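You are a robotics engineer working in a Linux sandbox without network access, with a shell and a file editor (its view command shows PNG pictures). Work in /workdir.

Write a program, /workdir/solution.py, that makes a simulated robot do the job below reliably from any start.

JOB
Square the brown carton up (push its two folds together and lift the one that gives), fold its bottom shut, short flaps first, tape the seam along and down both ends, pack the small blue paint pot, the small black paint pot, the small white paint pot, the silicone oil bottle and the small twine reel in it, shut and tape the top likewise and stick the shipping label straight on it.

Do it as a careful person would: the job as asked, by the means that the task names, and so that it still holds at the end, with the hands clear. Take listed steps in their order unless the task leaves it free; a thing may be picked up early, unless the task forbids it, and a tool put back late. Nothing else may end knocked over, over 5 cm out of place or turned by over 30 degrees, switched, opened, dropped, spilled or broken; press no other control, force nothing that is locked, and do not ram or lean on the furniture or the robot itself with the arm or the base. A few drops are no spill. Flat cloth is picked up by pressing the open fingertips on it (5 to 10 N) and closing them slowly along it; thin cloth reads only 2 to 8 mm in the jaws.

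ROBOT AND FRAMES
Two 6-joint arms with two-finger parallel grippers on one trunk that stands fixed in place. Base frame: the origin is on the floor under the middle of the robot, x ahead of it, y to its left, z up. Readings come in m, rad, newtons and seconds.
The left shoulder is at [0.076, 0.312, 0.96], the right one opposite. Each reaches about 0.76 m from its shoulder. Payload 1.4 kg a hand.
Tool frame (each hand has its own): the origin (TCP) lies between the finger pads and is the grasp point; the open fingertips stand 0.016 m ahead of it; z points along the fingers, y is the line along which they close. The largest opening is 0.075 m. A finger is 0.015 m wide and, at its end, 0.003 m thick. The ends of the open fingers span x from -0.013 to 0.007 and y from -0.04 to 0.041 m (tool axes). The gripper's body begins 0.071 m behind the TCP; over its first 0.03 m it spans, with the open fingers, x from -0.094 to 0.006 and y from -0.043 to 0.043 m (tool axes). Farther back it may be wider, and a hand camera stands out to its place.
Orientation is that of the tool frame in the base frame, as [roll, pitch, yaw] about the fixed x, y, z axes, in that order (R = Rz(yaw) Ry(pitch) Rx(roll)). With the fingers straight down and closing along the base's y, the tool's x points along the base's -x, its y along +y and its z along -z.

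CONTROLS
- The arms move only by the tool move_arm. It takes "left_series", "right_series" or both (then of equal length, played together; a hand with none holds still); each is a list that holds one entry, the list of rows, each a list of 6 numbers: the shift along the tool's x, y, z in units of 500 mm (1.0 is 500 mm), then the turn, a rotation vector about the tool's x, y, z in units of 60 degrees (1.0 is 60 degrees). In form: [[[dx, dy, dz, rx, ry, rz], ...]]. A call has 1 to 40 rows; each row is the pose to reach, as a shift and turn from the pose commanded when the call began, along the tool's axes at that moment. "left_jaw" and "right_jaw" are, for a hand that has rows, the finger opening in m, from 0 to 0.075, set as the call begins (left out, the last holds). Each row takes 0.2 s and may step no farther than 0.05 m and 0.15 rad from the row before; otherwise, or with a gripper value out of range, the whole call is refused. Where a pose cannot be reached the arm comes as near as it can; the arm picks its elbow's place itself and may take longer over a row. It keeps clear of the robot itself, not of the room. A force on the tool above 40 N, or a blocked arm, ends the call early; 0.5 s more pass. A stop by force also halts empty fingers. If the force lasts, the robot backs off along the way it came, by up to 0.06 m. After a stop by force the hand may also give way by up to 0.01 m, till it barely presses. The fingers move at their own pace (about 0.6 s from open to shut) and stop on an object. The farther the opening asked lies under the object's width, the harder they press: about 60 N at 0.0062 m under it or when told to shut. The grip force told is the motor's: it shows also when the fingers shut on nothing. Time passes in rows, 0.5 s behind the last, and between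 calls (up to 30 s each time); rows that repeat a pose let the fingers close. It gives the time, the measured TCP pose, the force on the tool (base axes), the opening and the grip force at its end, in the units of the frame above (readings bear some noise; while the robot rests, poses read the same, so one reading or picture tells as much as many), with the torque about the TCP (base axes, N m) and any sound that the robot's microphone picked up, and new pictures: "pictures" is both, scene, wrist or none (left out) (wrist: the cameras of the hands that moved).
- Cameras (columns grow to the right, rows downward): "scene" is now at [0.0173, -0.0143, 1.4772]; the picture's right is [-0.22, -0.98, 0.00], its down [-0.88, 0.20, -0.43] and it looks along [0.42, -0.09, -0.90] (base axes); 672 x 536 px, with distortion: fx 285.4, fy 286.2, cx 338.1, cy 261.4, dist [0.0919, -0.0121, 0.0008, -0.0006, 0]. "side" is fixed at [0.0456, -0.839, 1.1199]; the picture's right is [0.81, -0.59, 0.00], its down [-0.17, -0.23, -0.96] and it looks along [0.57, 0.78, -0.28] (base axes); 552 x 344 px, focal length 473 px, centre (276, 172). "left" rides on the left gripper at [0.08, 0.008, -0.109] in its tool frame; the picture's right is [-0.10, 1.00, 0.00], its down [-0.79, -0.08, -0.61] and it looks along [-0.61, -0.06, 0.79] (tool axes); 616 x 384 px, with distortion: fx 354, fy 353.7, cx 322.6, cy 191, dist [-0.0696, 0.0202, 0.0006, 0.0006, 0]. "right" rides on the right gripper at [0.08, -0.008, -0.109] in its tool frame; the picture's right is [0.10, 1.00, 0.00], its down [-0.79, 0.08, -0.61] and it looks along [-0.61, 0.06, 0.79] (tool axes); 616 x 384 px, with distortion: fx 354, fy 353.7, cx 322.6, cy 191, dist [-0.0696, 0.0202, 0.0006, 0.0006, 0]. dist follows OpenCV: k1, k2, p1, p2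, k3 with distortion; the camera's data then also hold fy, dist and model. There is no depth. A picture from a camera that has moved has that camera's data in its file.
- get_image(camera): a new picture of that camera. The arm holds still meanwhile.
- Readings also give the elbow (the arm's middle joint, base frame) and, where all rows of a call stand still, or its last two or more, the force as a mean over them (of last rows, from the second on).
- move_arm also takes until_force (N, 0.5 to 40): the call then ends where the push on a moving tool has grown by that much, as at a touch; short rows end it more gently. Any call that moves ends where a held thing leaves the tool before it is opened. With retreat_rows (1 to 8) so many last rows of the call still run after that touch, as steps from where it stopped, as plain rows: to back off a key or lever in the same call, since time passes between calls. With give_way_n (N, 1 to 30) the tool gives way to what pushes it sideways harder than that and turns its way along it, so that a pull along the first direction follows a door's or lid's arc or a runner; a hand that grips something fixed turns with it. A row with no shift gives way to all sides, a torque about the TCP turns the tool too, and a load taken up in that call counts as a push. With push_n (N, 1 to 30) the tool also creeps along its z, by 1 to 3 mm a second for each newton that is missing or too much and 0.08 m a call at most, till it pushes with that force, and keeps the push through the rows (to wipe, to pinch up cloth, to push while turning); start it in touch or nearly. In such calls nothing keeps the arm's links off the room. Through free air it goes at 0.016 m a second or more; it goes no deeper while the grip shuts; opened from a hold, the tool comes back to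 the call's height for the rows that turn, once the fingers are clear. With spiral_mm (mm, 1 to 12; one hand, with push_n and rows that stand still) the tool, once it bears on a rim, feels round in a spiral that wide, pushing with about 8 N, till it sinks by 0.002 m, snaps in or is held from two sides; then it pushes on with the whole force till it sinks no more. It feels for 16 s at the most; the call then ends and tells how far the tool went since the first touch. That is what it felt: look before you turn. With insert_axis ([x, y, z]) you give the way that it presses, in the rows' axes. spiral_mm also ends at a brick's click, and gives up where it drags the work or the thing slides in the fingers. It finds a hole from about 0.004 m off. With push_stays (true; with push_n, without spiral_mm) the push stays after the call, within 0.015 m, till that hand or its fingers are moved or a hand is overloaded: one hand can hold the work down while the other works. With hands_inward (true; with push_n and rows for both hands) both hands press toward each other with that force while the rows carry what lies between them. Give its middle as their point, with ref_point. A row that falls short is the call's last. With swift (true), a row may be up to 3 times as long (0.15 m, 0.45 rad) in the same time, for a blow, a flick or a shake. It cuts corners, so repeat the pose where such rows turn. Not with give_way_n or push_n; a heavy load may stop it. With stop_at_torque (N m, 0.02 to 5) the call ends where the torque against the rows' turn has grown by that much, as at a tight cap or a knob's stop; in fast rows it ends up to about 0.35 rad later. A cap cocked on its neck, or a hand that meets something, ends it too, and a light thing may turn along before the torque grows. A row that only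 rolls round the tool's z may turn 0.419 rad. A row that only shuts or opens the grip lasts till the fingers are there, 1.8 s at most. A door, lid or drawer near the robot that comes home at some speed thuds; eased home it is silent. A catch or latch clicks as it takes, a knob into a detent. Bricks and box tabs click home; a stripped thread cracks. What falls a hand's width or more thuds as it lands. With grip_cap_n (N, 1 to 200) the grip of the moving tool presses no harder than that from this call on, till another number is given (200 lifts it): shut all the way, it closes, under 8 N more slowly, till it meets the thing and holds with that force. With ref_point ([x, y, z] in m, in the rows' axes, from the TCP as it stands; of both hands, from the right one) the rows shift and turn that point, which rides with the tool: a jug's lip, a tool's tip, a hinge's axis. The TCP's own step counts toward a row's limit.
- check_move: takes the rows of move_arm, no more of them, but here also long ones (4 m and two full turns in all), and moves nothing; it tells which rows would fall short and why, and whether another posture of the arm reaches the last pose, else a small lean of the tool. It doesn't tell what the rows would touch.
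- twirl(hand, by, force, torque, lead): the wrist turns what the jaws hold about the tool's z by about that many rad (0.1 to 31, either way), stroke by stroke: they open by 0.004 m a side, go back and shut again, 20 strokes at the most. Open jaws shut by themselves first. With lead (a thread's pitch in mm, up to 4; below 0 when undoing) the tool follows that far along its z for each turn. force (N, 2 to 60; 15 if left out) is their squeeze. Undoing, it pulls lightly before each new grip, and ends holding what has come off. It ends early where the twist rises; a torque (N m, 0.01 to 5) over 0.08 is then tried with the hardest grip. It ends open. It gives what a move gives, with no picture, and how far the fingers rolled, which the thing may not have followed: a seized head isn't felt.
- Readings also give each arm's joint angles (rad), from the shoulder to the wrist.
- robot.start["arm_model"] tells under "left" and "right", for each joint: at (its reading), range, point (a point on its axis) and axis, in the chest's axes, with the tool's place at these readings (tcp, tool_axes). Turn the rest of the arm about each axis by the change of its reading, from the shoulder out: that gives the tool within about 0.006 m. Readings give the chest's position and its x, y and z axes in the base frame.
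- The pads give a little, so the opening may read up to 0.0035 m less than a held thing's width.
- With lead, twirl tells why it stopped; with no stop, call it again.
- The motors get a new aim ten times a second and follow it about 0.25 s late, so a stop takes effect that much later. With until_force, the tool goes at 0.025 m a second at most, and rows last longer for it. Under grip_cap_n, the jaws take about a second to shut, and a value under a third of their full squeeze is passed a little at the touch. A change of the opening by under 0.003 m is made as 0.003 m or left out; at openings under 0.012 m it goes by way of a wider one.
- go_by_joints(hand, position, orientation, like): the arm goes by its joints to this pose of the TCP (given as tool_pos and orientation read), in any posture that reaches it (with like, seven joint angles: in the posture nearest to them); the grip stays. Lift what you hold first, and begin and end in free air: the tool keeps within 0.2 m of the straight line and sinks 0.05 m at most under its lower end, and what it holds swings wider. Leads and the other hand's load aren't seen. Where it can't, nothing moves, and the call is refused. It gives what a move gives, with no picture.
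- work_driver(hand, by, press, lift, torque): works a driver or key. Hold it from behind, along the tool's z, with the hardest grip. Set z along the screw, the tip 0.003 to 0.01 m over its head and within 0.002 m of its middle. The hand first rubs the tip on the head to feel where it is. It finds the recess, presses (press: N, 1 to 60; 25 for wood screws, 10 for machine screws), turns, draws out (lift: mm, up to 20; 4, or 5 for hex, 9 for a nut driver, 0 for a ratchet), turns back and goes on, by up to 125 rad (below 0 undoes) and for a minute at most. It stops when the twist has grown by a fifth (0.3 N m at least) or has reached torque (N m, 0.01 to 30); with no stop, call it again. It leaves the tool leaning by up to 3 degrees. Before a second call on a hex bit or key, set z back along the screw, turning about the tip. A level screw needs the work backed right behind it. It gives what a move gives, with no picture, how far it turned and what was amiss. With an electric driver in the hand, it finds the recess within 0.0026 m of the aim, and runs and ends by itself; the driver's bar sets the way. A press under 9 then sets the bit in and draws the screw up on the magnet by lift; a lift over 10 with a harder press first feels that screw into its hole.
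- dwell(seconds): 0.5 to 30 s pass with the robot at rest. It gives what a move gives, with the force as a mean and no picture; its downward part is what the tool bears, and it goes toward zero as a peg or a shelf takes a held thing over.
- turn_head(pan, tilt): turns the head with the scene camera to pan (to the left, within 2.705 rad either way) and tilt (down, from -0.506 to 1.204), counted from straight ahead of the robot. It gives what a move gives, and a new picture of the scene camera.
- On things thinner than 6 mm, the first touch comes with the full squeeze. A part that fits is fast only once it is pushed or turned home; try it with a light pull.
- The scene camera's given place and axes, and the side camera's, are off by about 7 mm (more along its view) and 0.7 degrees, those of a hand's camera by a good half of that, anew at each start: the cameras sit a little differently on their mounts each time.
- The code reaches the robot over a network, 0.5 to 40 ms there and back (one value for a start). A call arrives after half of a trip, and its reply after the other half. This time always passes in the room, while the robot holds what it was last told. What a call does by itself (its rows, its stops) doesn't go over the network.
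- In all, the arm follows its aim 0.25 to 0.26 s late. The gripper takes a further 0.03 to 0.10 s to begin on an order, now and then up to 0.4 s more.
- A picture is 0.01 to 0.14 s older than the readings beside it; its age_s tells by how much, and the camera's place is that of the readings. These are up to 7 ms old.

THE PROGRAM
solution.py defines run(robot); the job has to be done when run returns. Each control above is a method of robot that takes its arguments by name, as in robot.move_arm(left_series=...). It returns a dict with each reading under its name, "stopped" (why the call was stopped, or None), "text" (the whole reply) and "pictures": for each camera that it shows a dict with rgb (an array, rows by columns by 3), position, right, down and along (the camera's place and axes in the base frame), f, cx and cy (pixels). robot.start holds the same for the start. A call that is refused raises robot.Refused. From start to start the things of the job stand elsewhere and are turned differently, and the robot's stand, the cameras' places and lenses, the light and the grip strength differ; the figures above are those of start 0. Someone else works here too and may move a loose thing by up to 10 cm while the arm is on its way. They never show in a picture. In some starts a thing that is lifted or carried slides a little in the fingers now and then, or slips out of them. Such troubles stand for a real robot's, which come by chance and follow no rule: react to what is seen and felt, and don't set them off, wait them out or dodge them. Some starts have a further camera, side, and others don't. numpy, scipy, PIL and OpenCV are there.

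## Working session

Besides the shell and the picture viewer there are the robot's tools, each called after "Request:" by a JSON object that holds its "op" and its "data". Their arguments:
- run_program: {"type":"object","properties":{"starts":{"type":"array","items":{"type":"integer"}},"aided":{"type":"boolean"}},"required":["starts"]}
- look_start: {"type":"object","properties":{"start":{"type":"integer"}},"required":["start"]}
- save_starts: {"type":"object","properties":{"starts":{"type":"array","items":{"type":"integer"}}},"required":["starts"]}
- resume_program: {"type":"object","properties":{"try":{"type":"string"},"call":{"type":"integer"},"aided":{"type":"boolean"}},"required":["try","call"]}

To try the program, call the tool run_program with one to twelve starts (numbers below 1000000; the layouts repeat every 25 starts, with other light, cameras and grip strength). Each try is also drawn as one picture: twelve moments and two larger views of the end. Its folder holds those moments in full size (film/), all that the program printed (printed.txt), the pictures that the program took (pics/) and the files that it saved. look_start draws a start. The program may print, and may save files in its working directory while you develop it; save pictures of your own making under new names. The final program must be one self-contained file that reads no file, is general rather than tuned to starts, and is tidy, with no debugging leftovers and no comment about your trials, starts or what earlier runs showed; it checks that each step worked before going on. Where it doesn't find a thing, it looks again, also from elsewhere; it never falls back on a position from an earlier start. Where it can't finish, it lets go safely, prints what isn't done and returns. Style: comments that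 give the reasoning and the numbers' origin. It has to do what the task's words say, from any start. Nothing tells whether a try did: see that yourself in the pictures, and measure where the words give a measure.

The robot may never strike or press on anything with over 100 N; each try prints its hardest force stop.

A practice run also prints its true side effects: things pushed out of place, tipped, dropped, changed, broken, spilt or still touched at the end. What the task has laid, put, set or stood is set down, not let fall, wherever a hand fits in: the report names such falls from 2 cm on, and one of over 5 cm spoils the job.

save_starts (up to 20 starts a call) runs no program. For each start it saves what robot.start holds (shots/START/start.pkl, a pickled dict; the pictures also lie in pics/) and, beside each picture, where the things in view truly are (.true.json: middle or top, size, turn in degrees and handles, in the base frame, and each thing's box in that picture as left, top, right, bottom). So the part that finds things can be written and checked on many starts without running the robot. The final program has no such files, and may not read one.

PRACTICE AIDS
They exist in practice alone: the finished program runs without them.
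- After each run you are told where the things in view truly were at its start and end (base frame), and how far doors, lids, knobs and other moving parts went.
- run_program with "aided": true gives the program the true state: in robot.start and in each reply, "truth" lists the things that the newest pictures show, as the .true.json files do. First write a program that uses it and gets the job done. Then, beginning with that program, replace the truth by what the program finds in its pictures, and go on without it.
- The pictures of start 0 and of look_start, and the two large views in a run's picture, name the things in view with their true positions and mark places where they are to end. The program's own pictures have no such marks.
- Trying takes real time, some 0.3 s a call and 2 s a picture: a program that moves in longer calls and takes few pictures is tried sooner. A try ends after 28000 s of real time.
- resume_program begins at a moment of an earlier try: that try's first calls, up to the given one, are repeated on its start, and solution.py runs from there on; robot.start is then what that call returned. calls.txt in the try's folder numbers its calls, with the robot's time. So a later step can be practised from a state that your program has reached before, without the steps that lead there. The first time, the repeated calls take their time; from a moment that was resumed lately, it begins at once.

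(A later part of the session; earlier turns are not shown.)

```bash
cd /workdir && cat src/p4_bench.py src/dev.py
```

```text
from p3_things import *  #dev

# ---------------------------------------------------------------------------------------------
# The job: what is known of the bench, and the tape gun's handling
# ---------------------------------------------------------------------------------------------

PARKED = {'left': frame([0.2, 0.58, 1.0], aim(50, 10)), 'right': frame([0.2, -0.58, 1.0], aim(-50, 10))}
# Before anything is found: all that lies on the bench is under 0.1 m high, but for a card that
# stands at its back.
LYING_THINGS = block(on_table(0.6, 0), 0.8, 1.8, 0.09)
BACK, BACK_HEIGHT = 0.68, 0.29

# Two grips on the gun's handle, in the gun's frame. The plain one reaches it as it is found, with
# more tilt the farther off that is. The working one is turned half round, so that the wrist can hold the gun nose down at the carton;
# it needs the gun to lie turned outward.
PLAIN_GRIPS = [frame([0.025, 0, -0.002], axes(Ry(-tilt) @ -UP, [-1, 0, 0])) for tilt in (0, 12, 24, 36)]
WORKING_GRIP = frame([0.02, 0, -0.002], axes(Ry(-15) @ -UP, [1, 0, 0]))
HANDLE = 0.014, 0.028  # what the opening reads on it
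FULL_GRIP = 200

STARTED, SPRUNG = 22, 50  # a flap that has been bent to 45 or 90 degrees springs back to these
BOTTOM_UP, UPRIGHT = 0.177, 0.101  # height of the upper creases, on open flaps and on the bottom
# Edges of the fingers from tip to root: the four of the shut pair, and the back of one open finger.
SHUT_EDGES = np.array([[(tip, side * 0.003, 0.016), (root, side * 0.018, -0.04)]
                       for tip, root in ((-0.012, -0.058), (0.006, 0.006)) for side in (-1, 1)])
OPEN_EDGE = np.array([[(-0.003, -0.0405, 0.016), (-0.003, -0.0595, -0.04)]])


class Standing:
    """The standing carton: its frame on the bench, its upper creases' height, its flaps' angles."""

    def __init__(self, pose, rim, square):
        self.pose, self.rim, self.square, self.flaps = pose, rim, square, OPEN.copy()

    def plates(self, pose, square, *flaps):
        return carton_plates(pose @ frame(UP * (self.rim - WALL / 2)), square, flaps,
                             OPEN if self.rim == BOTTOM_UP else SHUT)

    def model(self, pose, *shape):
        return card(self.plates(pose, *shape))

    def box(self):
        above = FLAP * np.cos(np.radians(min(self.flaps.min(), 85)))
        skew = HALF_WIDTH * abs(np.cos(np.radians(self.square)))
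        return block(self.pose, 2 * HALF_WIDTH + CARD, 2 * (HALF_LENGTH + skew) + CARD, self.rim + above)

    def raised_flaps(self, picture):
        """The flaps' angles, put right where card shows beyond the outline as a raised flap would."""
        def drawn(flaps):
            return picture.draw([plate.corners() for plate in self.plates(self.pose, self.square, *flaps)])

        flaps = self.flaps.copy()
        beyond = (cv2.dilate(drawn(flaps), np.ones((5, 5))) == 0) & ~picture.hidden
        for side, angle in itertools.product(range(4), (SPRUNG, STARTED, 0)):
            only = beyond & (drawn(np.where(np.arange(4) == side, angle, self.flaps)) > 0)
            if angle < self.flaps[side] - 15 and only.sum() > 25 and picture.layer('card')[only].mean() > 0.75:
                flaps[side] = angle
        return flaps

    def point(self, x, y, z=0.0):
        """A point in the carton's axes, with z counted from the upper creases."""
        return app(self.pose, [x, y, self.rim + z])

    def aim(self, heading, tilt, roll=0.0):
        return self.pose[:3, :3] @ aim(heading, tilt, roll)

    def flap(self, side, angle=0.0):
        """A frame in the middle of a flap's crease: z along the flap, x out of its outer face."""
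        return self.pose @ carton_wall(side, self.square) @ frame(UP * self.rim, Ry(-angle))

    def way_down(self, side, last):
        """Angles 8 degrees apart for a finger that folds a flap, from well outside of it."""
        return range(last, int(self.flaps[side]) - 16, -8)[::-1]

    def folding(self, side, angle, R, place, reach=0.056, edges=SHUT_EDGES):
        """The tool pose in which a finger holds a flap at this angle, at a place along its crease.

        At first the finger's slanting edge bears on the flap's free edge, which presses the carton
        down and keeps it from sliding. Once the flap lies along the finger, the tip takes over.
        """
        flap, runs = self.flap(side, angle), edges[:, 1] - edges[:, 0]
        seen = runs @ R.T @ self.flap(side)[:3, :3]
        slants = np.degrees(np.arctan2(-seen[:, 0], seen[:, 2]))
        k = slants.argmax()
        if angle >= slants[k]:
            return touching(app(flap, [0, place, reach]), R, edges[k, 0])
        share = (FLAP - reach) / np.hypot(seen[k, 0], seen[k, 2])
        return touching(app(flap, [0, place + share * seen[k, 1], FLAP]), R, edges[k, 0] + share * runs[k])


class Workplace:
    """Keeps track of the things on the bench, and finds them again when they have moved."""

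    def __init__(self, robot):
        self.rig = Rig(robot)
        self.left, self.right = self.rig.arms
        self.eye = Eye(self.rig)
        self.edge = None
        self.lying, self.square, self.far_flaps = None, 2.0, OPEN  # the carton while it does not stand
        self.carton = None
        self.gun = self.gun_home = self.gun_rest = self.grip = None
        self.feeder = None
        self.items = {}

    def feeder_box(self):
        return Box(self.feeder @ frame([0.015, 0, -LABEL_HEIGHT / 2]), [0.145, 0.12, LABEL_HEIGHT])

    def clutter(self, *without):
        """Boxes round all that is on the bench, but for the things named."""
        if self.edge is None:
            return [LYING_THINGS, block(on_table(BACK + 0.2, -0.15), 0.4, 0.8, BACK_HEIGHT)]
        boxes = {'back': block(on_table(max(BACK, self.edge + 0.44) + 0.2, -0.15), 0.4, 0.8, BACK_HEIGHT),
                 'feeder': self.feeder_box()}
        if self.carton is not None:
            boxes['carton'] = self.carton.box()
        else:
            corners = np.concatenate([plate.corners() for plate in lying_plates(frame(), self.square, self.far_flaps)])
            low, high = corners.min(0), corners.max(0)
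            boxes['carton'] = Box(self.lying @ frame((low + high) / 2), high - low)
        if self.grip is None:
            boxes['handle'] = Box(self.gun, [0.12, 0.022, 0.03])
            boxes['gun'] = Box(self.gun @ frame([0.16, 0.018, 0]), [0.17, 0.125, 2 * GUN_HEIGHT])
        for item, pose in self.items.items():
            boxes[item] = block(pose, item.width, item.width, item.height)
        return [box for name, box in boxes.items() if name not in without]

    def park(self, *arms):
        """Move hands out of the head camera's view."""
        for arm in arms or self.rig.arms:
            if apart(arm.pose, PARKED[arm.name]) > 0.06:
                arm.travel(PARKED[arm.name], self.clutter())

    def find(self, what, model, middle, reach, turns=(0,), shape=(), slack=(), picture=None, free=None):
        """Search for a thing; if that fails, again with the free hands parked and the head turned."""
        def pictures():
            yield picture or self.eye.scene()
            self.park(*(self.rig.arms if free is None else free))
            for head in (HEAD, *OTHER_HEADS):
                yield self.eye.scene(head)

        sightings = []
        for each in pictures():
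            seen = search(each, model, middle, reach, turns, shape, slack)
            check(what, seen, each, model)  #dev
            if seen.clear:
                return seen
            sightings += [seen] * seen.sure
        if not sightings:
            raise Trouble(f'the {what} is not to be seen')
        return max(sightings, key=lambda seen: seen.share)

    def track(self, what, model, pose, turns=(0,), shape=(), slack=(), hand=None, picture=None, free=None):
        """Measure a thing where it was last, with a hand's camera if one is given, or else search."""
        near = self.eye.take(hand.name) if hand else picture or self.eye.scene()
        seen = measure([near], model, pose, shape, slack)
        check(what, seen, near, model)  #dev
        if seen.clear:
            return seen
        # Someone else may have moved it by 0.1 m.
        return self.find(what, model, pose, (0.14, 0.14), turns, shape, slack, None if hand else near, free)

    def approach(self, locate, hover):
        """Bring the hands near a thing, and again if it has moved meanwhile or they had to leave."""
        pose = locate(False)
        for _ in range(3):
            hover()
            hands = [arm.pose for arm in self.rig.arms]
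            before, pose = pose, locate(True)
            if apart(pose, before) < 0.012 and np.linalg.norm(turn_between(pose, before)) < 0.15:
                if any(apart(arm.pose, hand) > 0.02 for arm, hand in zip(self.rig.arms, hands)):
                    hover()
                return
        raise Trouble('it does not stay in its place')

    def locate_lying(self, near=False):
        seen = self.track('carton', lambda M, square: card(lying_plates(M, square, self.far_flaps)),
                          self.lying, range(-30, 31, 10), [self.square], [0.1 if self.square < 10 else 8])
        self.lying, self.square = seen.pose, seen.shape[0]
        return self.lying

    def locate_carton(self, near=False, free=None):
        """With a hand near it, less of the carton is seen, so its shape is then taken as known."""
        carton, picture = self.carton, self.eye.scene()
        for _ in range(2):
            seen = self.track('carton', carton.model, carton.pose, range(-75, 91, 15), [carton.square, *carton.flaps],
                              [1] * 5 if near else [5, 6, 6, 6, 6], picture=picture, free=free)
            carton.pose, carton.square, carton.flaps, picture = seen.pose, seen.shape[0], seen.shape[1:], seen.pictures[0]
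            expected, carton.flaps = carton.flaps, carton.raised_flaps(picture)
            if (carton.flaps == expected).all():
                break
            print('   OPEN', carton.flaps.round())  #dev
        return carton.pose

    def locate_item(self, item, hand=None, picture=None):
        seen = self.track(item.name, item.model, self.items[item], hand=hand, picture=picture)
        # Whether it stands on the mat or beside it makes 4 mm in its measured place.
        foot = ground(seen.pictures[0], *seen.pose[:2, 3])[0]
        if abs(foot[2, 3] - seen.pose[2, 3]) > MAT / 2:
            foot[:3, 3] = measure(seen.pictures, item.model, foot).pose[:3, 3]
        self.items[item] = foot
        return foot

    def look_at_end(self):
        """A picture of the standing carton's right end and top, from the right hand's camera."""
        arm, carton = self.right, self.carton
        poses = [touching(carton.point(0, -0.23, z), carton.aim(heading, tilt))
                 for z in (0.0, 0.03) for heading in (75, 60) for tilt in (15, 25)]
        arm.travel(arm.choose(poses, lambda pose: [pose], self.clutter())[0], self.clutter(), 0.075)
        picture = self.eye.take('right')
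        self.park(arm)
        return picture

    def tape_on_end(self, picture):
        """Places (x, z from the bench) in a 4 mm grid on the right end wall that show tape."""
        grid = cuboid(np.arange(-0.1, 0.1, 0.004), [-HALF_LENGTH - CARD / 2], np.arange(0, self.carton.rim - 0.004, 0.004))
        taped = grid[picture.at(picture.layer('tape'), picture.project(app(self.carton.pose, grid))) > 0.5]
        keep(picture, self.carton.model(self.carton.pose, 90, *self.carton.flaps), 'end'); print('   end', len(taped), *((taped.min(0), taped.max(0), np.median(taped, axis=0)) if len(taped) else ()))  #dev
        return taped[:, ::2]

    def see_which_way_up(self):
        """With its bottom taped it has one outline whichever way up it is; the tape on its end tells."""
        if self.carton is None:
            self.carton = Standing(self.lying @ frame([-FLAP / 2, 0, 0]), UPRIGHT, 90.0)
        self.carton = Standing(self.carton.pose, BOTTOM_UP, 90.0)
        self.carton.flaps = SHUT.copy()
        self.park()
        pose = self.find('carton', self.carton.model, self.carton.pose, (0.15, 0.15), range(-30, 31, 15),
                         [90, *SHUT], [3] * 5).pose
        self.carton.pose = pose
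        taped = self.tape_on_end(self.look_at_end())
        if len(taped) < 30:
            raise Trouble("no tape is seen on the carton's end")
        x, z = np.median(taped, axis=0)
        if z < 0.05:
            self.carton = Standing(pose, UPRIGHT, 90.0)
        elif z < 0.11 and x > 0:
            self.carton, self.lying, self.square = None, pose @ frame([FLAP / 2, 0, 0]), 90.0
        elif z < 0.11:
            raise Trouble('the carton lies with its opening away from the hands')

    def survey(self):
        """Calibrate on the flat carton, then find everything else."""
        self.park()
        flat = self.find('flat carton', flat_carton, on_table(0.45, -0.18), (0.2, 0.2), range(-40, 41, 10)).pose
        scenes, views = [self.eye.scene()], []
        flat = measure(scenes, flat_carton, flat).pose
        for arm in self.rig.arms:
            outline = app(flat, RING * [0.14, 0.2, 0] + [0, -HALF_WIDTH, 0])
            for angles in self.eye.viewpoints(arm, outline, self.clutter()):
                arm.travel(arm.posture(angles).tools[0], self.clutter(), jaw=0)
                picture = self.eye.take(arm.name)
                views.append((arm, arm.angles, picture))
            self.park(arm)
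        scenes.append(self.eye.scene())
        again = measure(scenes[1:], flat_carton, flat)
        if not again.sure or apart(again.pose, flat) > 0.003:
            raise Trouble('the carton was moved during the calibration')
        self.lying = self.eye.calibrate(flat, scenes, views)
        picture = self.eye.scene()
        self.gun = self.gun_home = self.find('tape gun', gun, frame([0.44, -0.56, TABLE + GUN_HEIGHT]),
                                             (0.2, 0.24), range(-40, 41, 10), picture=picture).pose
        self.feeder = self.find('label', feeder, frame([0.6, 0.1, TABLE + LABEL_HEIGHT]), (0.2, 0.3),
                                range(-30, 31, 15), picture=picture).pose
        self.items = {item: self.find(item.name, item.model, frame([0.44, 0.12, TABLE + MAT]), (0.24, 0.32),
                                      picture=picture).pose for item in ITEMS}
        self.edge = bench_edge(picture)

    def take_gun(self, grip, free=None):
        arm = self.right

        def locate(near):
            self.gun = self.track('tape gun', gun, self.gun, range(-30, 31, 10), hand=near and arm, free=free).pose
            return self.gun

        def hover():
            arm.travel(moved(self.gun @ grip, UP * 0.07), self.clutter(), jaw=0.06)

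        self.approach(locate, hover)
        pose = self.gun @ grip
        arm.lead([moved(pose, UP * 0.045), moved(pose, UP * 0.02), pose, pose])
        if not HANDLE[0] < arm.grip(0, FULL_GRIP) < HANDLE[1]:
            raise Trouble("the fingers missed the gun's handle")
        self.hold_gun(grip)
        arm.go(moved(pose, UP * 0.02), moved(pose, UP * 0.1), step=0.02)
        self.feel_gun()

    def hold_gun(self, grip):
        self.grip = grip
        self.right.load = Load(np.c_[app(inv(grip), GUN_BALLS[:, :3]), GUN_BALLS[:, 3]], GUN_WEIGHT,
                               app(inv(grip), GUN_MIDDLE))

    def feel_gun(self):
        if self.right.opening < HANDLE[0]:
            raise Trouble('the gun has slipped out of the fingers')

    def see_gun_in_hand(self):
        """Correct the grip by how the held gun is seen; it can slide and turn between the pads."""
        pictures = [self.eye.scene(), self.eye.take('right')]
        tool = self.right.pose
        # The pads' normal is the tool's y; the other spreads are for the arm's own errors.
        x, _, share = fit(pictures, lambda x: gun(tool @ twist(x) @ inv(self.grip)),
                          [0.008, 0.002, 0.004, 0.015, 0.12, 0.015], (0.025, 0.016, 0.01, 0.006, 0.004))
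        check_held(x, share, pictures, tool @ twist(x) @ inv(self.grip), tool @ inv(self.grip))  #dev
        if share < 0.4:
            raise Trouble('the gun is not as expected in the hand')
        self.hold_gun(self.grip @ inv(twist(x)))

    def put_gun(self, place):
        arm, pose = self.right, place @ self.grip
        arm.travel(moved(pose, UP * 0.09), self.clutter())
        self.feel_gun()
        arm.lead([moved(pose, UP * 0.04), moved(pose, UP * 0.012)])
        # With the weight no longer allowed for, the soft arm lets the gun down on the bench.
        arm.load, self.grip, self.gun = Load(), None, place
        arm.go(pose, step=0.01)
        arm.grip(0.06)
        arm.go(moved(pose, UP * 0.09))

    def plain_grip(self, *places):
        return self.right.choose(PLAIN_GRIPS, lambda grip: [moved(place @ grip, UP * z) for place in places
                                                            for z in (0, 0.07)])[0]

    def rest_for_gun(self):
        """A bare place, as far to the right as can be, at which both grips reach the gun."""
        picture, grips = self.eye.scene(), (self.plain_grip(self.gun), WORKING_GRIP)
        bare = np.maximum(picture.layer('bench'), picture.draw([points for points, _ in gun(self.gun)]) > 0)
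        head = np.r_[RING * 0.06 + ROLL, RING[::2] * 0.03 + ROLLER, RING[::2] * 0.03 + [0.19, -0.01, 0]]
        places = [frame([x, y, TABLE + GUN_HEIGHT], Rz(yaw)) for x, y, yaw
                  in itertools.product(np.arange(0.22, 0.43, 0.02), np.arange(-0.77, -0.52, 0.02), range(0, 46, 5))]

        def cost(place):
            taken = 1 - picture.at(bare, picture.project(app(place, head - UP * GUN_HEIGHT))).mean()
            return 2 * taken + 0.7 * app(place, ROLL)[1]

        # The gun rests on its roll, which has to be well on the bench.
        return self.right.choose([place for place in places if app(place, ROLL)[0] > self.edge + 0.065],
                                 lambda place: [moved(place @ grip, UP * z) for grip in grips for z in (0, 0.07)],
                                 cost=cost)[0]
import sys,os,glob,pickle,traceback,time as _time
np.set_printoptions(precision=3,suppress=True,linewidth=220)
class D: n=0; truth={}; new={}; job=None; t=0; k=0; reply={}; pic=0
_call=Rig.call
def call(self,control,**a):
    D.n+=1; r=_call(self,control,**a); D.t=r.get('time',D.t); D.reply=r
    if control in('get_image','turn_head'): D.new={t['name']:t for t in r.get('truth') or []}; D.truth.update(D.new)
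    for k in r:
        if k.startswith(('left hand','right hand')): print('    SHORT',D.n,k,str(r[k])[:200])
    if r.get('heard') and not set(str(r['heard']).replace(',',' ').split())<= {'rip'} and VERBOSE: print('    heard',D.n,r['heard'])
    return r
Rig.call=call
def overlay(p,parts,out=200,zoom=1.5):
    uv=p.project(np.concatenate([a for a,_ in parts])).clip(-200,900); u,v=(uv.min(0)+uv.max(0))/2; k=out/max(np.ptp(uv,axis=0).max()*zoom,50)
    A=np.array([[k,0,out/2-k*u],[0,k,out/2-k*v]]); rgb=p.rgb[:,:,::-1].copy(); rgb[p.hidden]=rgb[p.hidden]//2+np.uint8([60,0,0]); im=cv2.warpAffine(rgb,A,(out,out),flags=cv2.INTER_CUBIC)
    for P,c in parts: cv2.polylines(im,[cv2.convexHull(((p.project(P)*k+A[:,2]).clip(-4000,4000)*16).astype(np.int32))],1,(0,255,0) if c else (255,0,255),1,16,4)
    return im
def keep(p,parts,tag):
    D.k+=1; im=overlay(p,parts,260); cv2.putText(im,f'{D.n} {tag}',(2,12),0,0.4,(0,255,255)); cv2.imwrite(f'o{D.n:04d}_{D.k:03d}.jpg',im)
def flaps():
    return ' '.join(f"{n.split()[2][0]}{n.split()[3][0]}={v['now']:.0f}" for n,v in sorted(D.new.items(),key=lambda x:x[0].split()[::-1]) if 'now' in v and abs(v['now'])>1 and n.split()[2:]not in(['back','wall'],['right','wall']))
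def check(what,seen,p,model):
    M=seen.pose; e=''; t=D.new
    try:
        if 'carton' in what:
            c=D.job.carton
            if c is None: v=t['brown carton']; e=((M[:2,3]-v['centre'][:2])*1000).round(),round(wrapped(yaw_of(M)-v['yaw']-90,180))
            else:
                P={n.split()[2]:np.array(v['pivot']) for n,v in t.items() if n.endswith('flap')}; a,b=('left','right') if 'left' in P and 'right' in P else ('front','back'); e=((M[:3,3]-(P[a]+P[b])/2)[:2]*1000).round()
        elif 'gun' in what: v=t['red tape gun']; e=((M[:3,3]-v['handles'][0])*1000).round(),round(wrapped(yaw_of(M)-v['yaw'],180))
        elif 'label' in what: v=t['shipping label']; e=((M[:3,3]-v['centre'])*1000).round(),round(wrapped(yaw_of(M)-v['yaw']-90,180))
        else: v=[x for n,x in t.items() if what in n][0]; e=((M[:2,3]-v['centre'][:2])*1000).round(),v['tilt']
    except (KeyError,IndexError): pass
    print(f'   {D.n} {"see" if seen.clear else "SURE" if seen.sure else "UNSURE"} {what}',M[:2,3],round(yaw_of(M)),*([seen.shape.round()] if len(seen.shape) else []),f'{seen.share:.2f} {seen.score:.2f} {seen.doubt[:2].max()*1000:.1f}','e',*(e if isinstance(e,tuple) else [e]),flaps() if 'carton' in what else '')
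    keep(p,model(M,*seen.shape),what)
    if not seen.clear or KEEP: p.layers={}; pickle.dump((p.__dict__,what,M,seen.shape,t),open(f'see{D.n:04d}_{D.k:03d}.pkl','wb'))
def check_held(x,share,pics,G,G0):
    v=D.truth.get('red tape gun'); print(f'   {D.n} held',(x[:3]*1000).round(),np.degrees(x[3:]).round(1),round(share,2),'roller moved',((app(G,ROLLER)-app(G0,ROLLER))*1000).round(),v and ('e',((G[:3,3]-v['handles'][0])*1000).round(),((app(G,[0.093,0.019,0])-v['centre'])*1000).round()))
    for p in pics: keep(p,gun(G),'held')
def trace(tag,C,look=True):
    if not VERBOSE: return
    j=D.job; s=''
    for a in j.rig.arms:
        if apart(a.pose,PARKED[a.name])>0.1: s+=f' {a.name[0]} {(app(inv(C)@a.pose,TIP)*1000).round()} o{a.opening*1000:.0f} F{np.round(D.reply.get(a.name+"_ft_force",ZERO))}'
    if look and VERBOSE>1:
        try: j.rig.call('get_image',camera='side')
        except Trouble: j.rig.call('get_image',camera='scene')
        s+=' '+flaps(); v=D.new.get('brown carton')
        if v and not('pack' in D.name or 'label' in D.name): s+=f" c{np.round(v['centre'],3)} t{v.get('tilt')}" 
    for n,v in D.new.items():
        if VERBOSE>1 and look and ('label' in n and 'label' in D.name or D.name[9:] in n and 'pack' in D.name): s+=f" {n[-3:]} {(app(inv(C),v['centre'])*1000).round()} t{v.get('tilt')} y{round(wrapped(v.get('yaw',0)-yaw_of(C),180))}"
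    print(f'    {D.n} {tag}{s}')
def pack_(o):
    if isinstance(o,Item): return ('Item',ITEMS.index(o))
    if isinstance(o,(Rig,Eye,Arm)): return ('skip',)
    if isinstance(o,dict): return ('dict',[(pack_(k),pack_(v)) for k,v in o.items()])
    if isinstance(o,list): return ('list',[pack_(v) for v in o])
    if type(o).__name__ in('Standing','Load'): return ('obj',type(o).__name__,pack_(o.__dict__))
    return ('v',o)
def unpack_(o):
    if o[0]=='Item': return ITEMS[o[1]]
    if o[0]=='dict': return {unpack_(k):unpack_(v) for k,v in o[1] if v[0]!='skip'}
    if o[0]=='list': return [unpack_(v) for v in o[1]]
    if o[0]=='obj': x=object.__new__(globals()[o[1]]); x.__dict__.update(unpack_(o[2])); return x
    return o[1]
def parts_(j): return [j,j.left,j.right,j.eye]
def save_ck(j):
    pickle.dump(dict(t=D.t,n=D.n,i=D.i,name=D.name,tool=list(j.right.reading[:3,3])+list(j.left.reading[:3,3]),state=[pack_(o.__dict__) for o in parts_(j)]),open(f'ck{D.n:04d}.pkl','wb'))
_place=Job.place_carton
def place_carton(self,*a):
    if getattr(D,'name',0): save_ck(self); print('   ck',D.n)
    return _place(self,*a)
Job.place_carton=place_carton
def run(robot):
    sys.stdout=open('out.txt','w',buffering=1); t=robot.start['time']; first=0; t0=_time.time()
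    if t>0:
        for f in sorted(glob.glob('/workdir/runs/*/ck*.pkl'))[::-1]:
            c=pickle.load(open(f,'rb'))
            if abs(c['t']-t)<0.3 and np.allclose(c['tool'],robot.start['right_tool_pos']+robot.start['left_tool_pos'],atol=0.0005): break
        else: print('NO CHECKPOINT'); return
        robot.start=dict(robot.start,pictures=pickle.load(open('/workdir/shots/0/start.pkl','rb'))['pictures'])
    j=D.job=Job(robot)
    if t>0:
        for o,s in zip(parts_(j),c['state']): o.__dict__.update(unpack_(s))
        names=[n for n,_ in j.steps()]; first=names.index(c['name']) if c['name'] in names else c['i']; D.n=c['n']; D.t=t; print('resumed',f)
    for i,(name,step) in enumerate(j.steps()):
        if i<first: continue
        print(f'== {D.n} t{D.t:.0f} ({_time.time()-t0:.0f}s) {name}')
        D.i,D.name=i,name
        if i: save_ck(j)
        if name==STOP: break
        try: j.attempt(step) if RETRY else step()
        except Trouble as e: print('FAILED',D.n,e,[f'{f.name}:{f.lineno}' for f in traceback.extract_tb(e.__traceback__)][1:]); break
        except Exception: print(traceback.format_exc()); break
    else: print(f'== {D.n} t{D.t:.0f} ({_time.time()-t0:.0f}s) DONE')
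```

```bash
cd /workdir && cat src/p1_arm.py
```

```text
"""Square up a flat carton, shut and tape its bottom, pack it, shut and tape its top and label it.

The file has four parts: geometry, the arms, the cameras, and the job.
Lengths are in m and forces in N; joint angles are in rad, all other angles in degrees.
"""
import itertools
import re

import cv2
import numpy as np
from scipy.ndimage import map_coordinates
from scipy.optimize import least_squares
from scipy.sparse.csgraph import dijkstra
from scipy.spatial.distance import cdist
from scipy.spatial.transform import Rotation


class Trouble(Exception):
    """A step did not come off."""


# ---------------------------------------------------------------------------------------------
# Geometry
# ---------------------------------------------------------------------------------------------

ZERO = np.zeros(3)
UP = np.array([0.0, 0.0, 1.0])
CORNERS = np.array(list(itertools.product((-1.0, 1.0), repeat=3)))
TABLE = 0.74  # height of the bench


def unit(v):
    return np.asarray(v, float) / np.linalg.norm(v)


def turn(axis, degrees):
    c, s = np.cos(np.radians(degrees)), np.sin(np.radians(degrees))
    i, j = (axis + 1) % 3, (axis + 2) % 3
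    R = np.eye(3)
    R[i, i], R[i, j], R[j, i], R[j, j] = c, -s, s, c
    return R


def Rx(degrees):
    return turn(0, degrees)


def Ry(degrees):
    return turn(1, degrees)


def Rz(degrees):
    return turn(2, degrees)


def axes(z, x):
    """The rotation with this z axis whose x axis comes nearest to x."""
    z = unit(z)
    y = unit(np.cross(z, x))
    return np.c_[np.cross(y, z), y, z]


def frame(origin=ZERO, R=None):
    M = np.eye(4)
    M[:3, 3] = origin
    if R is not None:
        M[:3, :3] = R
    return M


def on_table(x, y, yaw=0.0):
    return frame([x, y, TABLE], Rz(yaw))


def inv(M):
    return frame(-M[:3, :3].T @ M[:3, 3], M[:3, :3].T)


def app(M, points):
    """Points given in the frame M, in the frame that M is given in."""
    return np.asarray(points, float) @ M[:3, :3].T + M[:3, 3]


def moved(M, shift):
    return frame(M[:3, 3] + shift, M[:3, :3])


def twist(x):
    """The frame of a shift and a rotation vector."""
    return frame(x[:3], Rotation.from_rotvec(x[3:]).as_matrix())


def turn_between(A, B):
    return Rotation.from_matrix(A[:3, :3].T @ B[:3, :3]).as_rotvec()


def apart(A, B):
    return np.linalg.norm(A[:3, 3] - B[:3, 3])


def blend(A, B, u):
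    R = A[:3, :3] @ Rotation.from_rotvec(turn_between(A, B) * u).as_matrix()
    return frame(A[:3, 3] * (1 - u) + B[:3, 3] * u, R)


def yaw_of(M):
    return np.degrees(np.arctan2(M[1, 0], M[0, 0]))


def wrapped(degrees, period=360):
    return (degrees + period / 2) % period - period / 2


class Box:
    """A cuboid round the origin of a frame."""

    def __init__(self, M, size):
        self.frame, self.half = M, np.asarray(size, float) / 2

    def corners(self):
        return app(self.frame, CORNERS * self.half)

    def distance(self, points):
        beyond = np.abs(app(inv(self.frame), points)) - self.half
        return np.linalg.norm(beyond.clip(0), axis=-1) + beyond.max(-1).clip(None, 0)


def block(foot, x, y, height):
    """A box that stands on the origin of a frame."""
    return Box(foot @ frame(UP * height / 2), [x, y, height])


def distance(points, boxes):
    return np.min([np.ones(points.shape[:-1])] + [box.distance(points) for box in boxes], axis=0)


# ---------------------------------------------------------------------------------------------
# The arms
# ---------------------------------------------------------------------------------------------

# Links and ranges as robot.start["arm_model"] gives them, without the joint that stays locked.
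SHOULDER = np.array([0.06, 0.3, 0.96])
SHOULDER_OUT, UPPER_ARM, FOREARM, FOREARM_BEND, WRIST = 0.02, 0.264, 0.25224, 0.2402, 0.074
TOOL = np.array([0.044, 0.0, 0.166])
# The elbow's range begins 0.2 rad past the stretched arm, where the arm would lose its reach.
LOW = np.array([-2.583, -1.536, FOREARM_BEND + 0.2, -1.536, 0.035, -2.059])
HIGH = np.array([3.019, 2.059, 3.054, 1.536, 3.107, 2.059])

# Each joint is a servo spring (N m/rad) with dry friction (N m). Its gear bends too (rad/N m),
# which the motor's reading does not show.
SERVO = np.array([80.0, 80.0, 80.0, 10.0, 10.0, 10.0])
FRICTION = np.array([0.27, 0.9, 0.65, 0.07, 0.055, 0.065])
GEAR = np.array([0.001, 0.001, 0.001, 0.015, 0.015, 0.015])
GIVE = 1 / SERVO + GEAR
HAND_WEIGHT, HAND_MIDDLE = 10.0, np.array([-0.038, 0.0, -0.115])

# Places on the hand, in tool axes: the middle of the fingertips, and their camera-side corner.
TIP = np.array([-0.003, 0.0, 0.016])
HEEL = np.array([0.006, 0.0, 0.016])
# A finger is a wedge: z along it, how far its back reaches along -x, and its thickness.
FINGER = np.array([(0.016, -0.012, 0.003), (0.008, -0.017, 0.005), (0.0, -0.022, 0.007),
                   (-0.01, -0.03, 0.01), (-0.02, -0.038, 0.012), (-0.03, -0.048, 0.015),
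                   (-0.04, -0.058, 0.018), (-0.05, -0.075, 0.023), (-0.058, -0.097, 0.028),
                   (-0.071, -0.097, 0.028)])
HAND_BODY = np.array(
    [(x, y, z) for x in (-0.088, -0.057, -0.025, 0.006) for y in (-0.043, 0, 0.043)
     for z in (-0.073, -0.087)]
    + [(-0.044 + 0.03 * np.cos(a), 0.03 * np.sin(a), z) for a in np.arange(8) * np.pi / 4
       for z in (-0.105, -0.125, -0.145)]
    + [(-0.095, y, -0.108) for y in (-0.015, 0.015)])
HAND_CAMERA = np.array(
    [(x, 0, -0.112) for x in (0.01, 0.035, 0.06)]
    + [(0.086 + x, y, -0.117 + z) for x, z in ((0.017, 0), (-0.017, 0), (0, 0.017), (0, -0.017))
       for y in (-0.02, 0.02)])
# Balls (x, y, z, radius) that hold the hand, and the radii of those along the links.
HAND_BALLS = np.array([(-0.005, 0, -0.01, 0.03), (-0.04, 0, -0.07, 0.06), (-0.044, 0, -0.12, 0.045),
                       (0.03, 0, -0.112, 0.025), (0.086, 0, -0.117, 0.03)])
LINK_RADII = np.array([0.036, 0.036, 0.045, 0.035, 0.05, 0.05, 0.05, 0.05, 0.055, 0.055])
TRUNK = [Box(frame([0, 0, 0.5]), [0.316, 0.75, 0.73]), Box(frame([0, 0, 0.945]), [0.18, 0.82, 0.15]),
         Box(frame([0, 0, 1.25]), [0.14, 0.16, 0.6])]
BENCH = Box(frame([0.72, 0, TABLE - 0.1]), [1.0, 2.0, 0.2])
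# About how far the hand moves for one rad of each joint.
LEVERS = np.array([0.45, 0.4, 0.35, 0.25, 0.2, 0.12])


def aim(heading, tilt, roll=0.0):
    """Fingers that lean by tilt from straight down toward a heading; roll 0: camera underneath."""
    return Rz(heading) @ Ry(-tilt) @ np.diag([-1.0, 1.0, -1.0]) @ Rz(roll)


def touching(point, R, part=TIP):
    """The tool pose that puts this part of the hand on the point."""
    return frame(point - R @ part, R)


def finger_points(opening, side):
    return np.array([(x, side * (opening / 2 + y), z) for z, back, thick in FINGER
                     for x in np.linspace(back, HEEL[0], 2 + int(-back / 0.025))
                     for y in (0, thick)])


def hand_points(opening):
    return np.r_[finger_points(opening, 1), finger_points(opening, -1), HAND_BODY, HAND_CAMERA]


class Load:
    """What a hand carries: balls that hold it, its weight and its middle, in tool axes."""

    def __init__(self, balls=(), weight=0.0, middle=ZERO):
        self.balls, self.weight, self.middle = np.reshape(balls, (-1, 4)), weight, middle


class Posture:
    """An arm's links for rows of joint angles; side is 1 for the right arm and -1 for the left."""

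    def __init__(self, side, angles):
        q = np.atleast_2d(angles)
        out = np.c_[np.cos(q[:, 0]), side * np.sin(q[:, 0]), np.zeros(len(q))]
        across = np.c_[-out[:, 1], out[:, 0], out[:, 2]]

        def link(drop):
            return np.sin(drop)[:, None] * out + np.cos(drop)[:, None] * UP

        base = np.tile(SHOULDER * [1, -side, 1], (len(q), 1))
        shoulder = base + SHOULDER_OUT * out
        elbow = shoulder + UPPER_ARM * link(q[:, 1])
        wrist = elbow + FOREARM * link(q[:, 1] + q[:, 2] - FOREARM_BEND)
        drop = q[:, 1:4].sum(1)
        ahead, under = link(drop), link(drop + np.pi / 2)
        palm = wrist + WRIST * ahead
        hand = Rotation.from_euler('XZ', side * np.c_[q[:, 4] - np.pi / 2, q[:, 5]]).as_matrix()
        self.tools = np.tile(np.eye(4), (len(q), 1, 1))
        self.tools[:, :3, :3] = R = np.stack([under, across, ahead], 2) @ hand
        self.tools[:, :3, 3] = palm + R @ TOOL
        self.pivots = np.stack([base, shoulder, elbow, wrist, palm, palm], 1)
        self.axes = np.stack([side * UP + 0 * out, across, across, across, side * under,
                              side * R[:, :, 2]], 1)
        self.links = np.stack(
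            [palm, palm - 0.05 * under, wrist, wrist - 0.04 * under + 0.03 * ahead]
            + [elbow + (wrist - elbow) * u for u in (0, 0.25, 0.5, 0.75)]
            + [shoulder + (elbow - shoulder) * u for u in (0.33, 0.66)], 1)

    def carry(self, points):
        """Points in tool axes, in the base frame."""
        return np.atleast_2d(points) @ self.tools[:, :3, :3].transpose(0, 2, 1) + self.tools[:, None, :3, 3]

    def levers(self, part):
        """How that part of the hand moves with each joint; times a force: the joints' torques."""
        return np.cross(self.axes, self.carry(part) - self.pivots)

    def sag(self):
        return GEAR * -HAND_WEIGHT * self.levers(HAND_MIDDLE)[..., 2]


def angles_for(side, tools):
    """Joint angles for tool poses; the elbow comes out stretched where they lie too far."""
    tools = np.reshape(tools, (-1, 4, 4))
    R = tools[:, :3, :3]
    palm = tools[:, :3, 3] - R @ TOOL - SHOULDER * [1, -side, 1]
    swing = np.arctan2(palm[:, 1], palm[:, 0])
    out = np.c_[np.cos(swing), np.sin(swing), 0 * swing]
    across = np.cross(UP, out)
    drop = np.arctan2((R[:, :, 2] * out).sum(1), R[:, 2, 2]) % (2 * np.pi)
    ahead = np.sin(drop)[:, None] * out + np.cos(drop)[:, None] * UP
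    wrist = palm - SHOULDER_OUT * out - WRIST * ahead
    bend = ((wrist ** 2).sum(1) - UPPER_ARM ** 2 - FOREARM ** 2) / (2 * UPPER_ARM * FOREARM)
    bend = np.arccos(bend.clip(-1, 1))
    upper = (np.arctan2((wrist * out).sum(1), wrist[:, 2])
             - np.arctan2(FOREARM * np.sin(bend), UPPER_ARM + FOREARM * np.cos(bend)))
    hand = np.stack([np.cross(across, ahead), across, ahead], 1) @ R
    return np.c_[side * swing, upper, bend + FOREARM_BEND, drop - upper - bend - FOREARM_BEND,
                 np.pi / 2 + side * np.arctan2(-hand[:, 1, 2], hand[:, 2, 2]),
                 side * np.arctan2(-hand[:, 0, 1], hand[:, 0, 0])]


def spare(angles):
    """How far the joints stay from the ends of their ranges."""
    return np.minimum(angles - LOW, HIGH - angles).min(-1)


def find_route(start, goal, room, margin):
    """Way points in joint space along which room(angles) keeps the margin, or None.

    Near an end that has less room the margin is asked to grow only slowly. Detours come from a
    random roadmap whose edges are checked when a shortest path first uses them.
    """
    ends = np.array([start, goal])
    at_ends = np.minimum(room(ends), margin) - 0.002
    dice = np.random.default_rng(0)

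    def free(Q):
        return room(Q) >= np.minimum(margin, (at_ends + 0.15 * cdist(Q * LEVERS, ends * LEVERS)).min(1))

    def open_between(a, b):
        return free(np.linspace(a, b, 2 + int(np.linalg.norm((a - b) * LEVERS) / 0.012))).all()

    if open_between(start, goal):
        return [goal]
    for spread in (0.08, 0.14, 0.2):
        Q = start + dice.uniform(-0.2, 1.2, (300, 1)).clip(0, 1) * (goal - start)
        Q += dice.normal(size=Q.shape) * dice.uniform(0.2, 1, (300, 1)) * spread / LEVERS.clip(0.3)
        Q = Q.clip(LOW + 0.08, HIGH - 0.08)
        Q = np.r_[ends, Q[free(Q)][:120]]
        lengths, checked = cdist(Q * LEVERS, Q * LEVERS) ** 1.3, set()
        for _ in range(400):
            cost, onward = dijkstra(lengths, indices=1, return_predecessors=True)
            if np.isinf(cost[0]):
                break
            way = [0]
            while way[-1] != 1:
                way.append(onward[way[-1]])
            for i, j in zip(way, way[1:]):
                if (i, j) not in checked and not open_between(Q[i], Q[j]):
                    lengths[i, j] = lengths[j, i] = 0
                    break
                checked.add((i, j))
            else:
                return list(Q[way[1:]])
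    return None


class Arm:
    """One arm. Poses given to it and read from it are true ones, angles are the motors'."""

    def __init__(self, rig, name):
        self.rig, self.name, self.side = rig, name, 1 if name == 'right' else -1
        self.zero = np.zeros(6)  # true minus read joint angles, from the calibration
        self.load = Load()
        self.read(rig.robot.start)
        self.sent = self.reading

    def read(self, reply):
        R = Rotation.from_euler('xyz', reply[self.name + '_orientation']).as_matrix()
        self.reading = frame(reply[self.name + '_tool_pos'], R)
        self.opening, self.squeeze = reply[self.name + '_opening'], reply[self.name + '_finger_force']

    @property
    def other(self):
        return self.rig.left if self.side > 0 else self.rig.right

    @property
    def ordered(self):
        return angles_for(self.side, self.sent)[0]

    @property
    def angles(self):
        """The motors' angles, less what the servos' pull bends the gears."""
        read = angles_for(self.side, self.reading)[0]
        return read - GEAR * SERVO * (self.ordered - read)

    @property
    def pose(self):
        return self.posture(self.angles).tools[0]

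    def posture(self, angles):
        return Posture(self.side, angles + self.zero + Posture(self.side, angles + self.zero).sag())

    def solve(self, poses):
        true = angles_for(self.side, poses)
        return true - self.zero - Posture(self.side, true).sag()

    def heading(self, point):
        """The direction from the shoulder to a point."""
        return np.degrees(np.arctan2(point[1] + self.side * SHOULDER[1], point[0] - SHOULDER[0]))

    def give(self, angles, push=ZERO, part=TIP):
        """How far the joints give under the load and when the part pushes with that force."""
        at = Posture(self.side, angles)
        return GIVE * (at.levers(part)[0] @ push + at.levers(self.load.middle)[0, :, 2] * self.load.weight)

    def target(self, pose, push=ZERO, part=TIP, lag=0.0):
        """The angles to order for a pose. Out of range the part keeps its place and the hand leans."""
        q = self.solve(pose)[0]
        ahead = lag + self.give(q.clip(LOW, HIGH), push, part)
        low, high = LOW + 0.03 - ahead.clip(None, 0), HIGH - 0.03 - ahead.clip(0)
        if ((q < low) | (q > high)).any():
            def miss(angles):
                tool = self.posture(angles).tools[0]
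                return np.r_[app(tool, part) - app(pose, part), 0.02 * turn_between(pose, tool)]

            best = least_squares(miss, q.clip(low + 0.01, high - 0.01), bounds=(low, high), gtol=1e-9)
            if np.linalg.norm(best.fun) > 0.015:
                raise Trouble(f'the {self.name} hand cannot reach {pose[:3, 3].round(2)}')
            q = best.x
        return q + ahead

    def lag(self, cap, push=ZERO, part=TIP):
        """How far the joints trail the order, scaled down to what a force of cap newtons would do."""
        q = self.angles
        lag = self.ordered - q - self.give(q, push, part)
        force = np.linalg.lstsq(Posture(self.side, q).levers(TIP)[0] * GIVE[:, None], lag, rcond=None)[0]
        return lag * min(1.0, cap / (np.linalg.norm(force) + 1e-6))

    def balls(self, loaded=True):
        """Balls that hold the arm as it stands, and its load."""
        at = self.posture(self.angles)
        hand = np.r_[HAND_BALLS, self.load.balls] if loaded else HAND_BALLS
        return np.c_[np.r_[at.carry(hand[:, :3])[0], at.links[0]], np.r_[hand[:, 3], LINK_RADII]]

    def room(self, angles, boxes, opening=0.0, balls=None, behind=0.02):
        """For each row of angles the least distance from the boxes, the balls and the trunk.

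        Only the parts of the fingers count whose z lies under behind.
        """
        at, hand = Posture(self.side, angles + self.zero), hand_points(opening)
        hand = np.r_[np.c_[hand, np.zeros(len(hand))][hand[:, 2] < behind], self.load.balls]
        points = np.concatenate([at.carry(hand[:, :3]), at.links], 1)
        gaps = distance(points, boxes)
        if balls is not None:
            between = cdist(points.reshape(-1, 3), balls[:, :3]) - balls[:, 3]
            gaps = np.minimum(gaps, between.min(1).reshape(gaps.shape))
        # The last five balls lie on the upper arm and the elbow, which belong next to the trunk.
        gaps[:, :-5] = np.minimum(gaps[:, :-5], distance(points[:, :-5], TRUNK))
        return (gaps - np.r_[hand[:, 3], LINK_RADII]).min(1)

    def choose(self, options, poses_of, boxes=(), opening=0.0, behind=0.02, cost=lambda option: 0.0):
        """The option whose poses the arm takes best, and its merit less the option's cost.

        The merit is 0 with 0.12 rad to spare in the joints and 15 mm of room, and falls below that.
        """
        options = list(options)
        q = self.solve([poses_of(option) for option in options])
        joints = spare(q).reshape(len(options), -1).min(1)
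        room = self.room(q.clip(LOW, HIGH), boxes, opening, behind=behind).reshape(len(options), -1).min(1)
        merits = 1.5 * (joints - 0.12).clip(None, 0) + 12 * (room - 0.015).clip(None, 0)
        merits -= [cost(option) for option in options]
        self.chosen = joints[merits.argmax()], room[merits.argmax()]  #dev
        return options[merits.argmax()], merits.max()

    def go(self, *poses, push=ZERO, part=TIP, **options):
        """Move along straight lines through the poses."""
        last, way = self.pose, []
        for pose in poses:
            pieces = 1 + int(apart(last, pose) / 0.04)
            way += [self.target(blend(last, pose, (i + 1) / pieces), push, part) for i in range(pieces)]
            last = pose
        self.rig.play({self: way}, **options)

    def lead(self, poses, cap=8.0, push=ZERO, part=TIP, jaw=None, step=0.02):
        """Bring the hand to each pose in turn, ordering it ahead by what it trails (up to cap N)."""
        for pose in poses:
            self.rig.play({self: [self.target(pose, push, part, self.lag(cap, push, part))]}, step, jaw)

    def travel(self, pose, boxes, jaw=None, margin=0.02):
        """Move to a pose through free air, round the boxes and the other arm."""
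        if not self.load.weight and self.squeeze > 5 and self.opening > 0.001:
            self.grip(0.06)  # they have caught something by mistake
        for _ in range(4):
            if self.room(self.angles[None], boxes, self.opening)[0] < 0:
                self.go(moved(self.pose, UP * 0.03))
        opening, balls = max(self.opening, jaw or 0.0), self.other.balls()
        goal = self.target(pose)
        way = find_route(self.angles.clip(LOW, HIGH), goal - self.give(goal),
                         lambda Q: self.room(Q, [BENCH, *boxes], opening, balls), margin)
        if way is None:
            raise Trouble(f'the {self.name} arm finds no way to {pose[:3, 3].round(2)}')
        self.rig.play({self: [q + self.give(q) for q in way]}, 0.045, jaw)

    def grip(self, jaw, force=None):
        """Set the fingers and wait for them; a force caps this and all later grips."""
        cap = {} if force is None else {'grip_cap_n': force}
        self.rig.play({self: [self.ordered] * 4}, jaw=jaw, **cap)
        return self.opening


class Rig:
    """The robot: its two arms, and the calls that move them."""

    def __init__(self, robot):
        self.robot = robot
        self.left, self.right = Arm(self, 'left'), Arm(self, 'right')
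        self.arms = self.left, self.right
        self.heard = ''

    def call(self, control, **arguments):
        try:
            reply = getattr(self.robot, control)(**arguments)
        except self.robot.Refused as why:
            raise Trouble(f'{control} was refused: {why}') from why
        if 'left_tool_pos' in reply:
            for arm in self.arms:
                arm.read(reply)
        self.heard += str(reply.get('heard') or '')
        return reply

    def play(self, ways, step=0.03, jaw=None, **options):
        """Move arms through equally many way points (angles), in rows of at most step metres."""
        rows = {arm: [arm.ordered] for arm in ways}
        for points in zip(*ways.values()):
            goals = {arm: q.clip(LOW + 0.005, HIGH - 0.005) for arm, q in zip(ways, points)}
            count = 1
            for arm, goal in goals.items():
                tools = Posture(arm.side, np.linspace(rows[arm][-1], goal, 11)).tools
                for A, B in zip(tools, tools[1:]):
                    # A row may turn 0.15 rad; short rows turn less in proportion.
                    turned = np.linalg.norm(turn_between(A, B)) / min(0.135, 6 * step)
                    count = max(count, int(np.ceil(10 * max(apart(A, B) / step, turned))))
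            for arm, goal in goals.items():
                rows[arm] += list(np.linspace(rows[arm][-1], goal, count + 1)[1:])
        for first in range(1, len(rows[arm]), 40):
            stopped = self.send({arm: Q[first:first + 40] for arm, Q in rows.items()}, jaw, options)
            if not stopped:
                continue
            # Fingers that only brush past a flap count as having held it and lost it.
            row = re.search(r'row (\d+).*left the tool', stopped)
            if not row or any(arm.load.weight for arm in ways):
                raise Trouble(f'a move was {stopped}')
            self.play({arm: Q[first + int(row[1]) - 1:] or Q[-1:] for arm, Q in rows.items()}, step, jaw, **options)
            return

    def send(self, rows, jaw, options):
        """One call of move_arm. Returns why it was stopped, or None."""
        arguments, tools = dict(options), {arm: Posture(arm.side, Q).tools for arm, Q in rows.items()}
        for arm in rows:
            arguments[arm.name + '_series'] = [[
                np.r_[app(inv(arm.sent), M[:3, 3]) / 0.5, turn_between(arm.sent, M) / (np.pi / 3)].tolist()
                for M in tools[arm]]]
            if jaw is not None:
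                arguments[arm.name + '_jaw'] = float(jaw)
        reply = self.call('move_arm', **arguments)
        for arm in rows:
            # After a stop or a row that fell short, the next rows count from where the hand is.
            short = reply['stopped'] or any(key.startswith(arm.name + ' hand') for key in reply)
            arm.sent = arm.reading if short else tools[arm][-1]
        if reply['stopped'] and 'left the tool' not in reply['stopped']: print('    STOP', reply['stopped'][:90])  #dev
        return reply['stopped']

    def lead(self, pairs, cap=6.0, step=0.02):
        """Arm.lead for both hands at once, through pairs of poses (left, right)."""
        for pair in pairs:
            self.play({arm: [arm.target(pose, lag=arm.lag(cap))] for arm, pose in zip(self.arms, pair)}, step)
```

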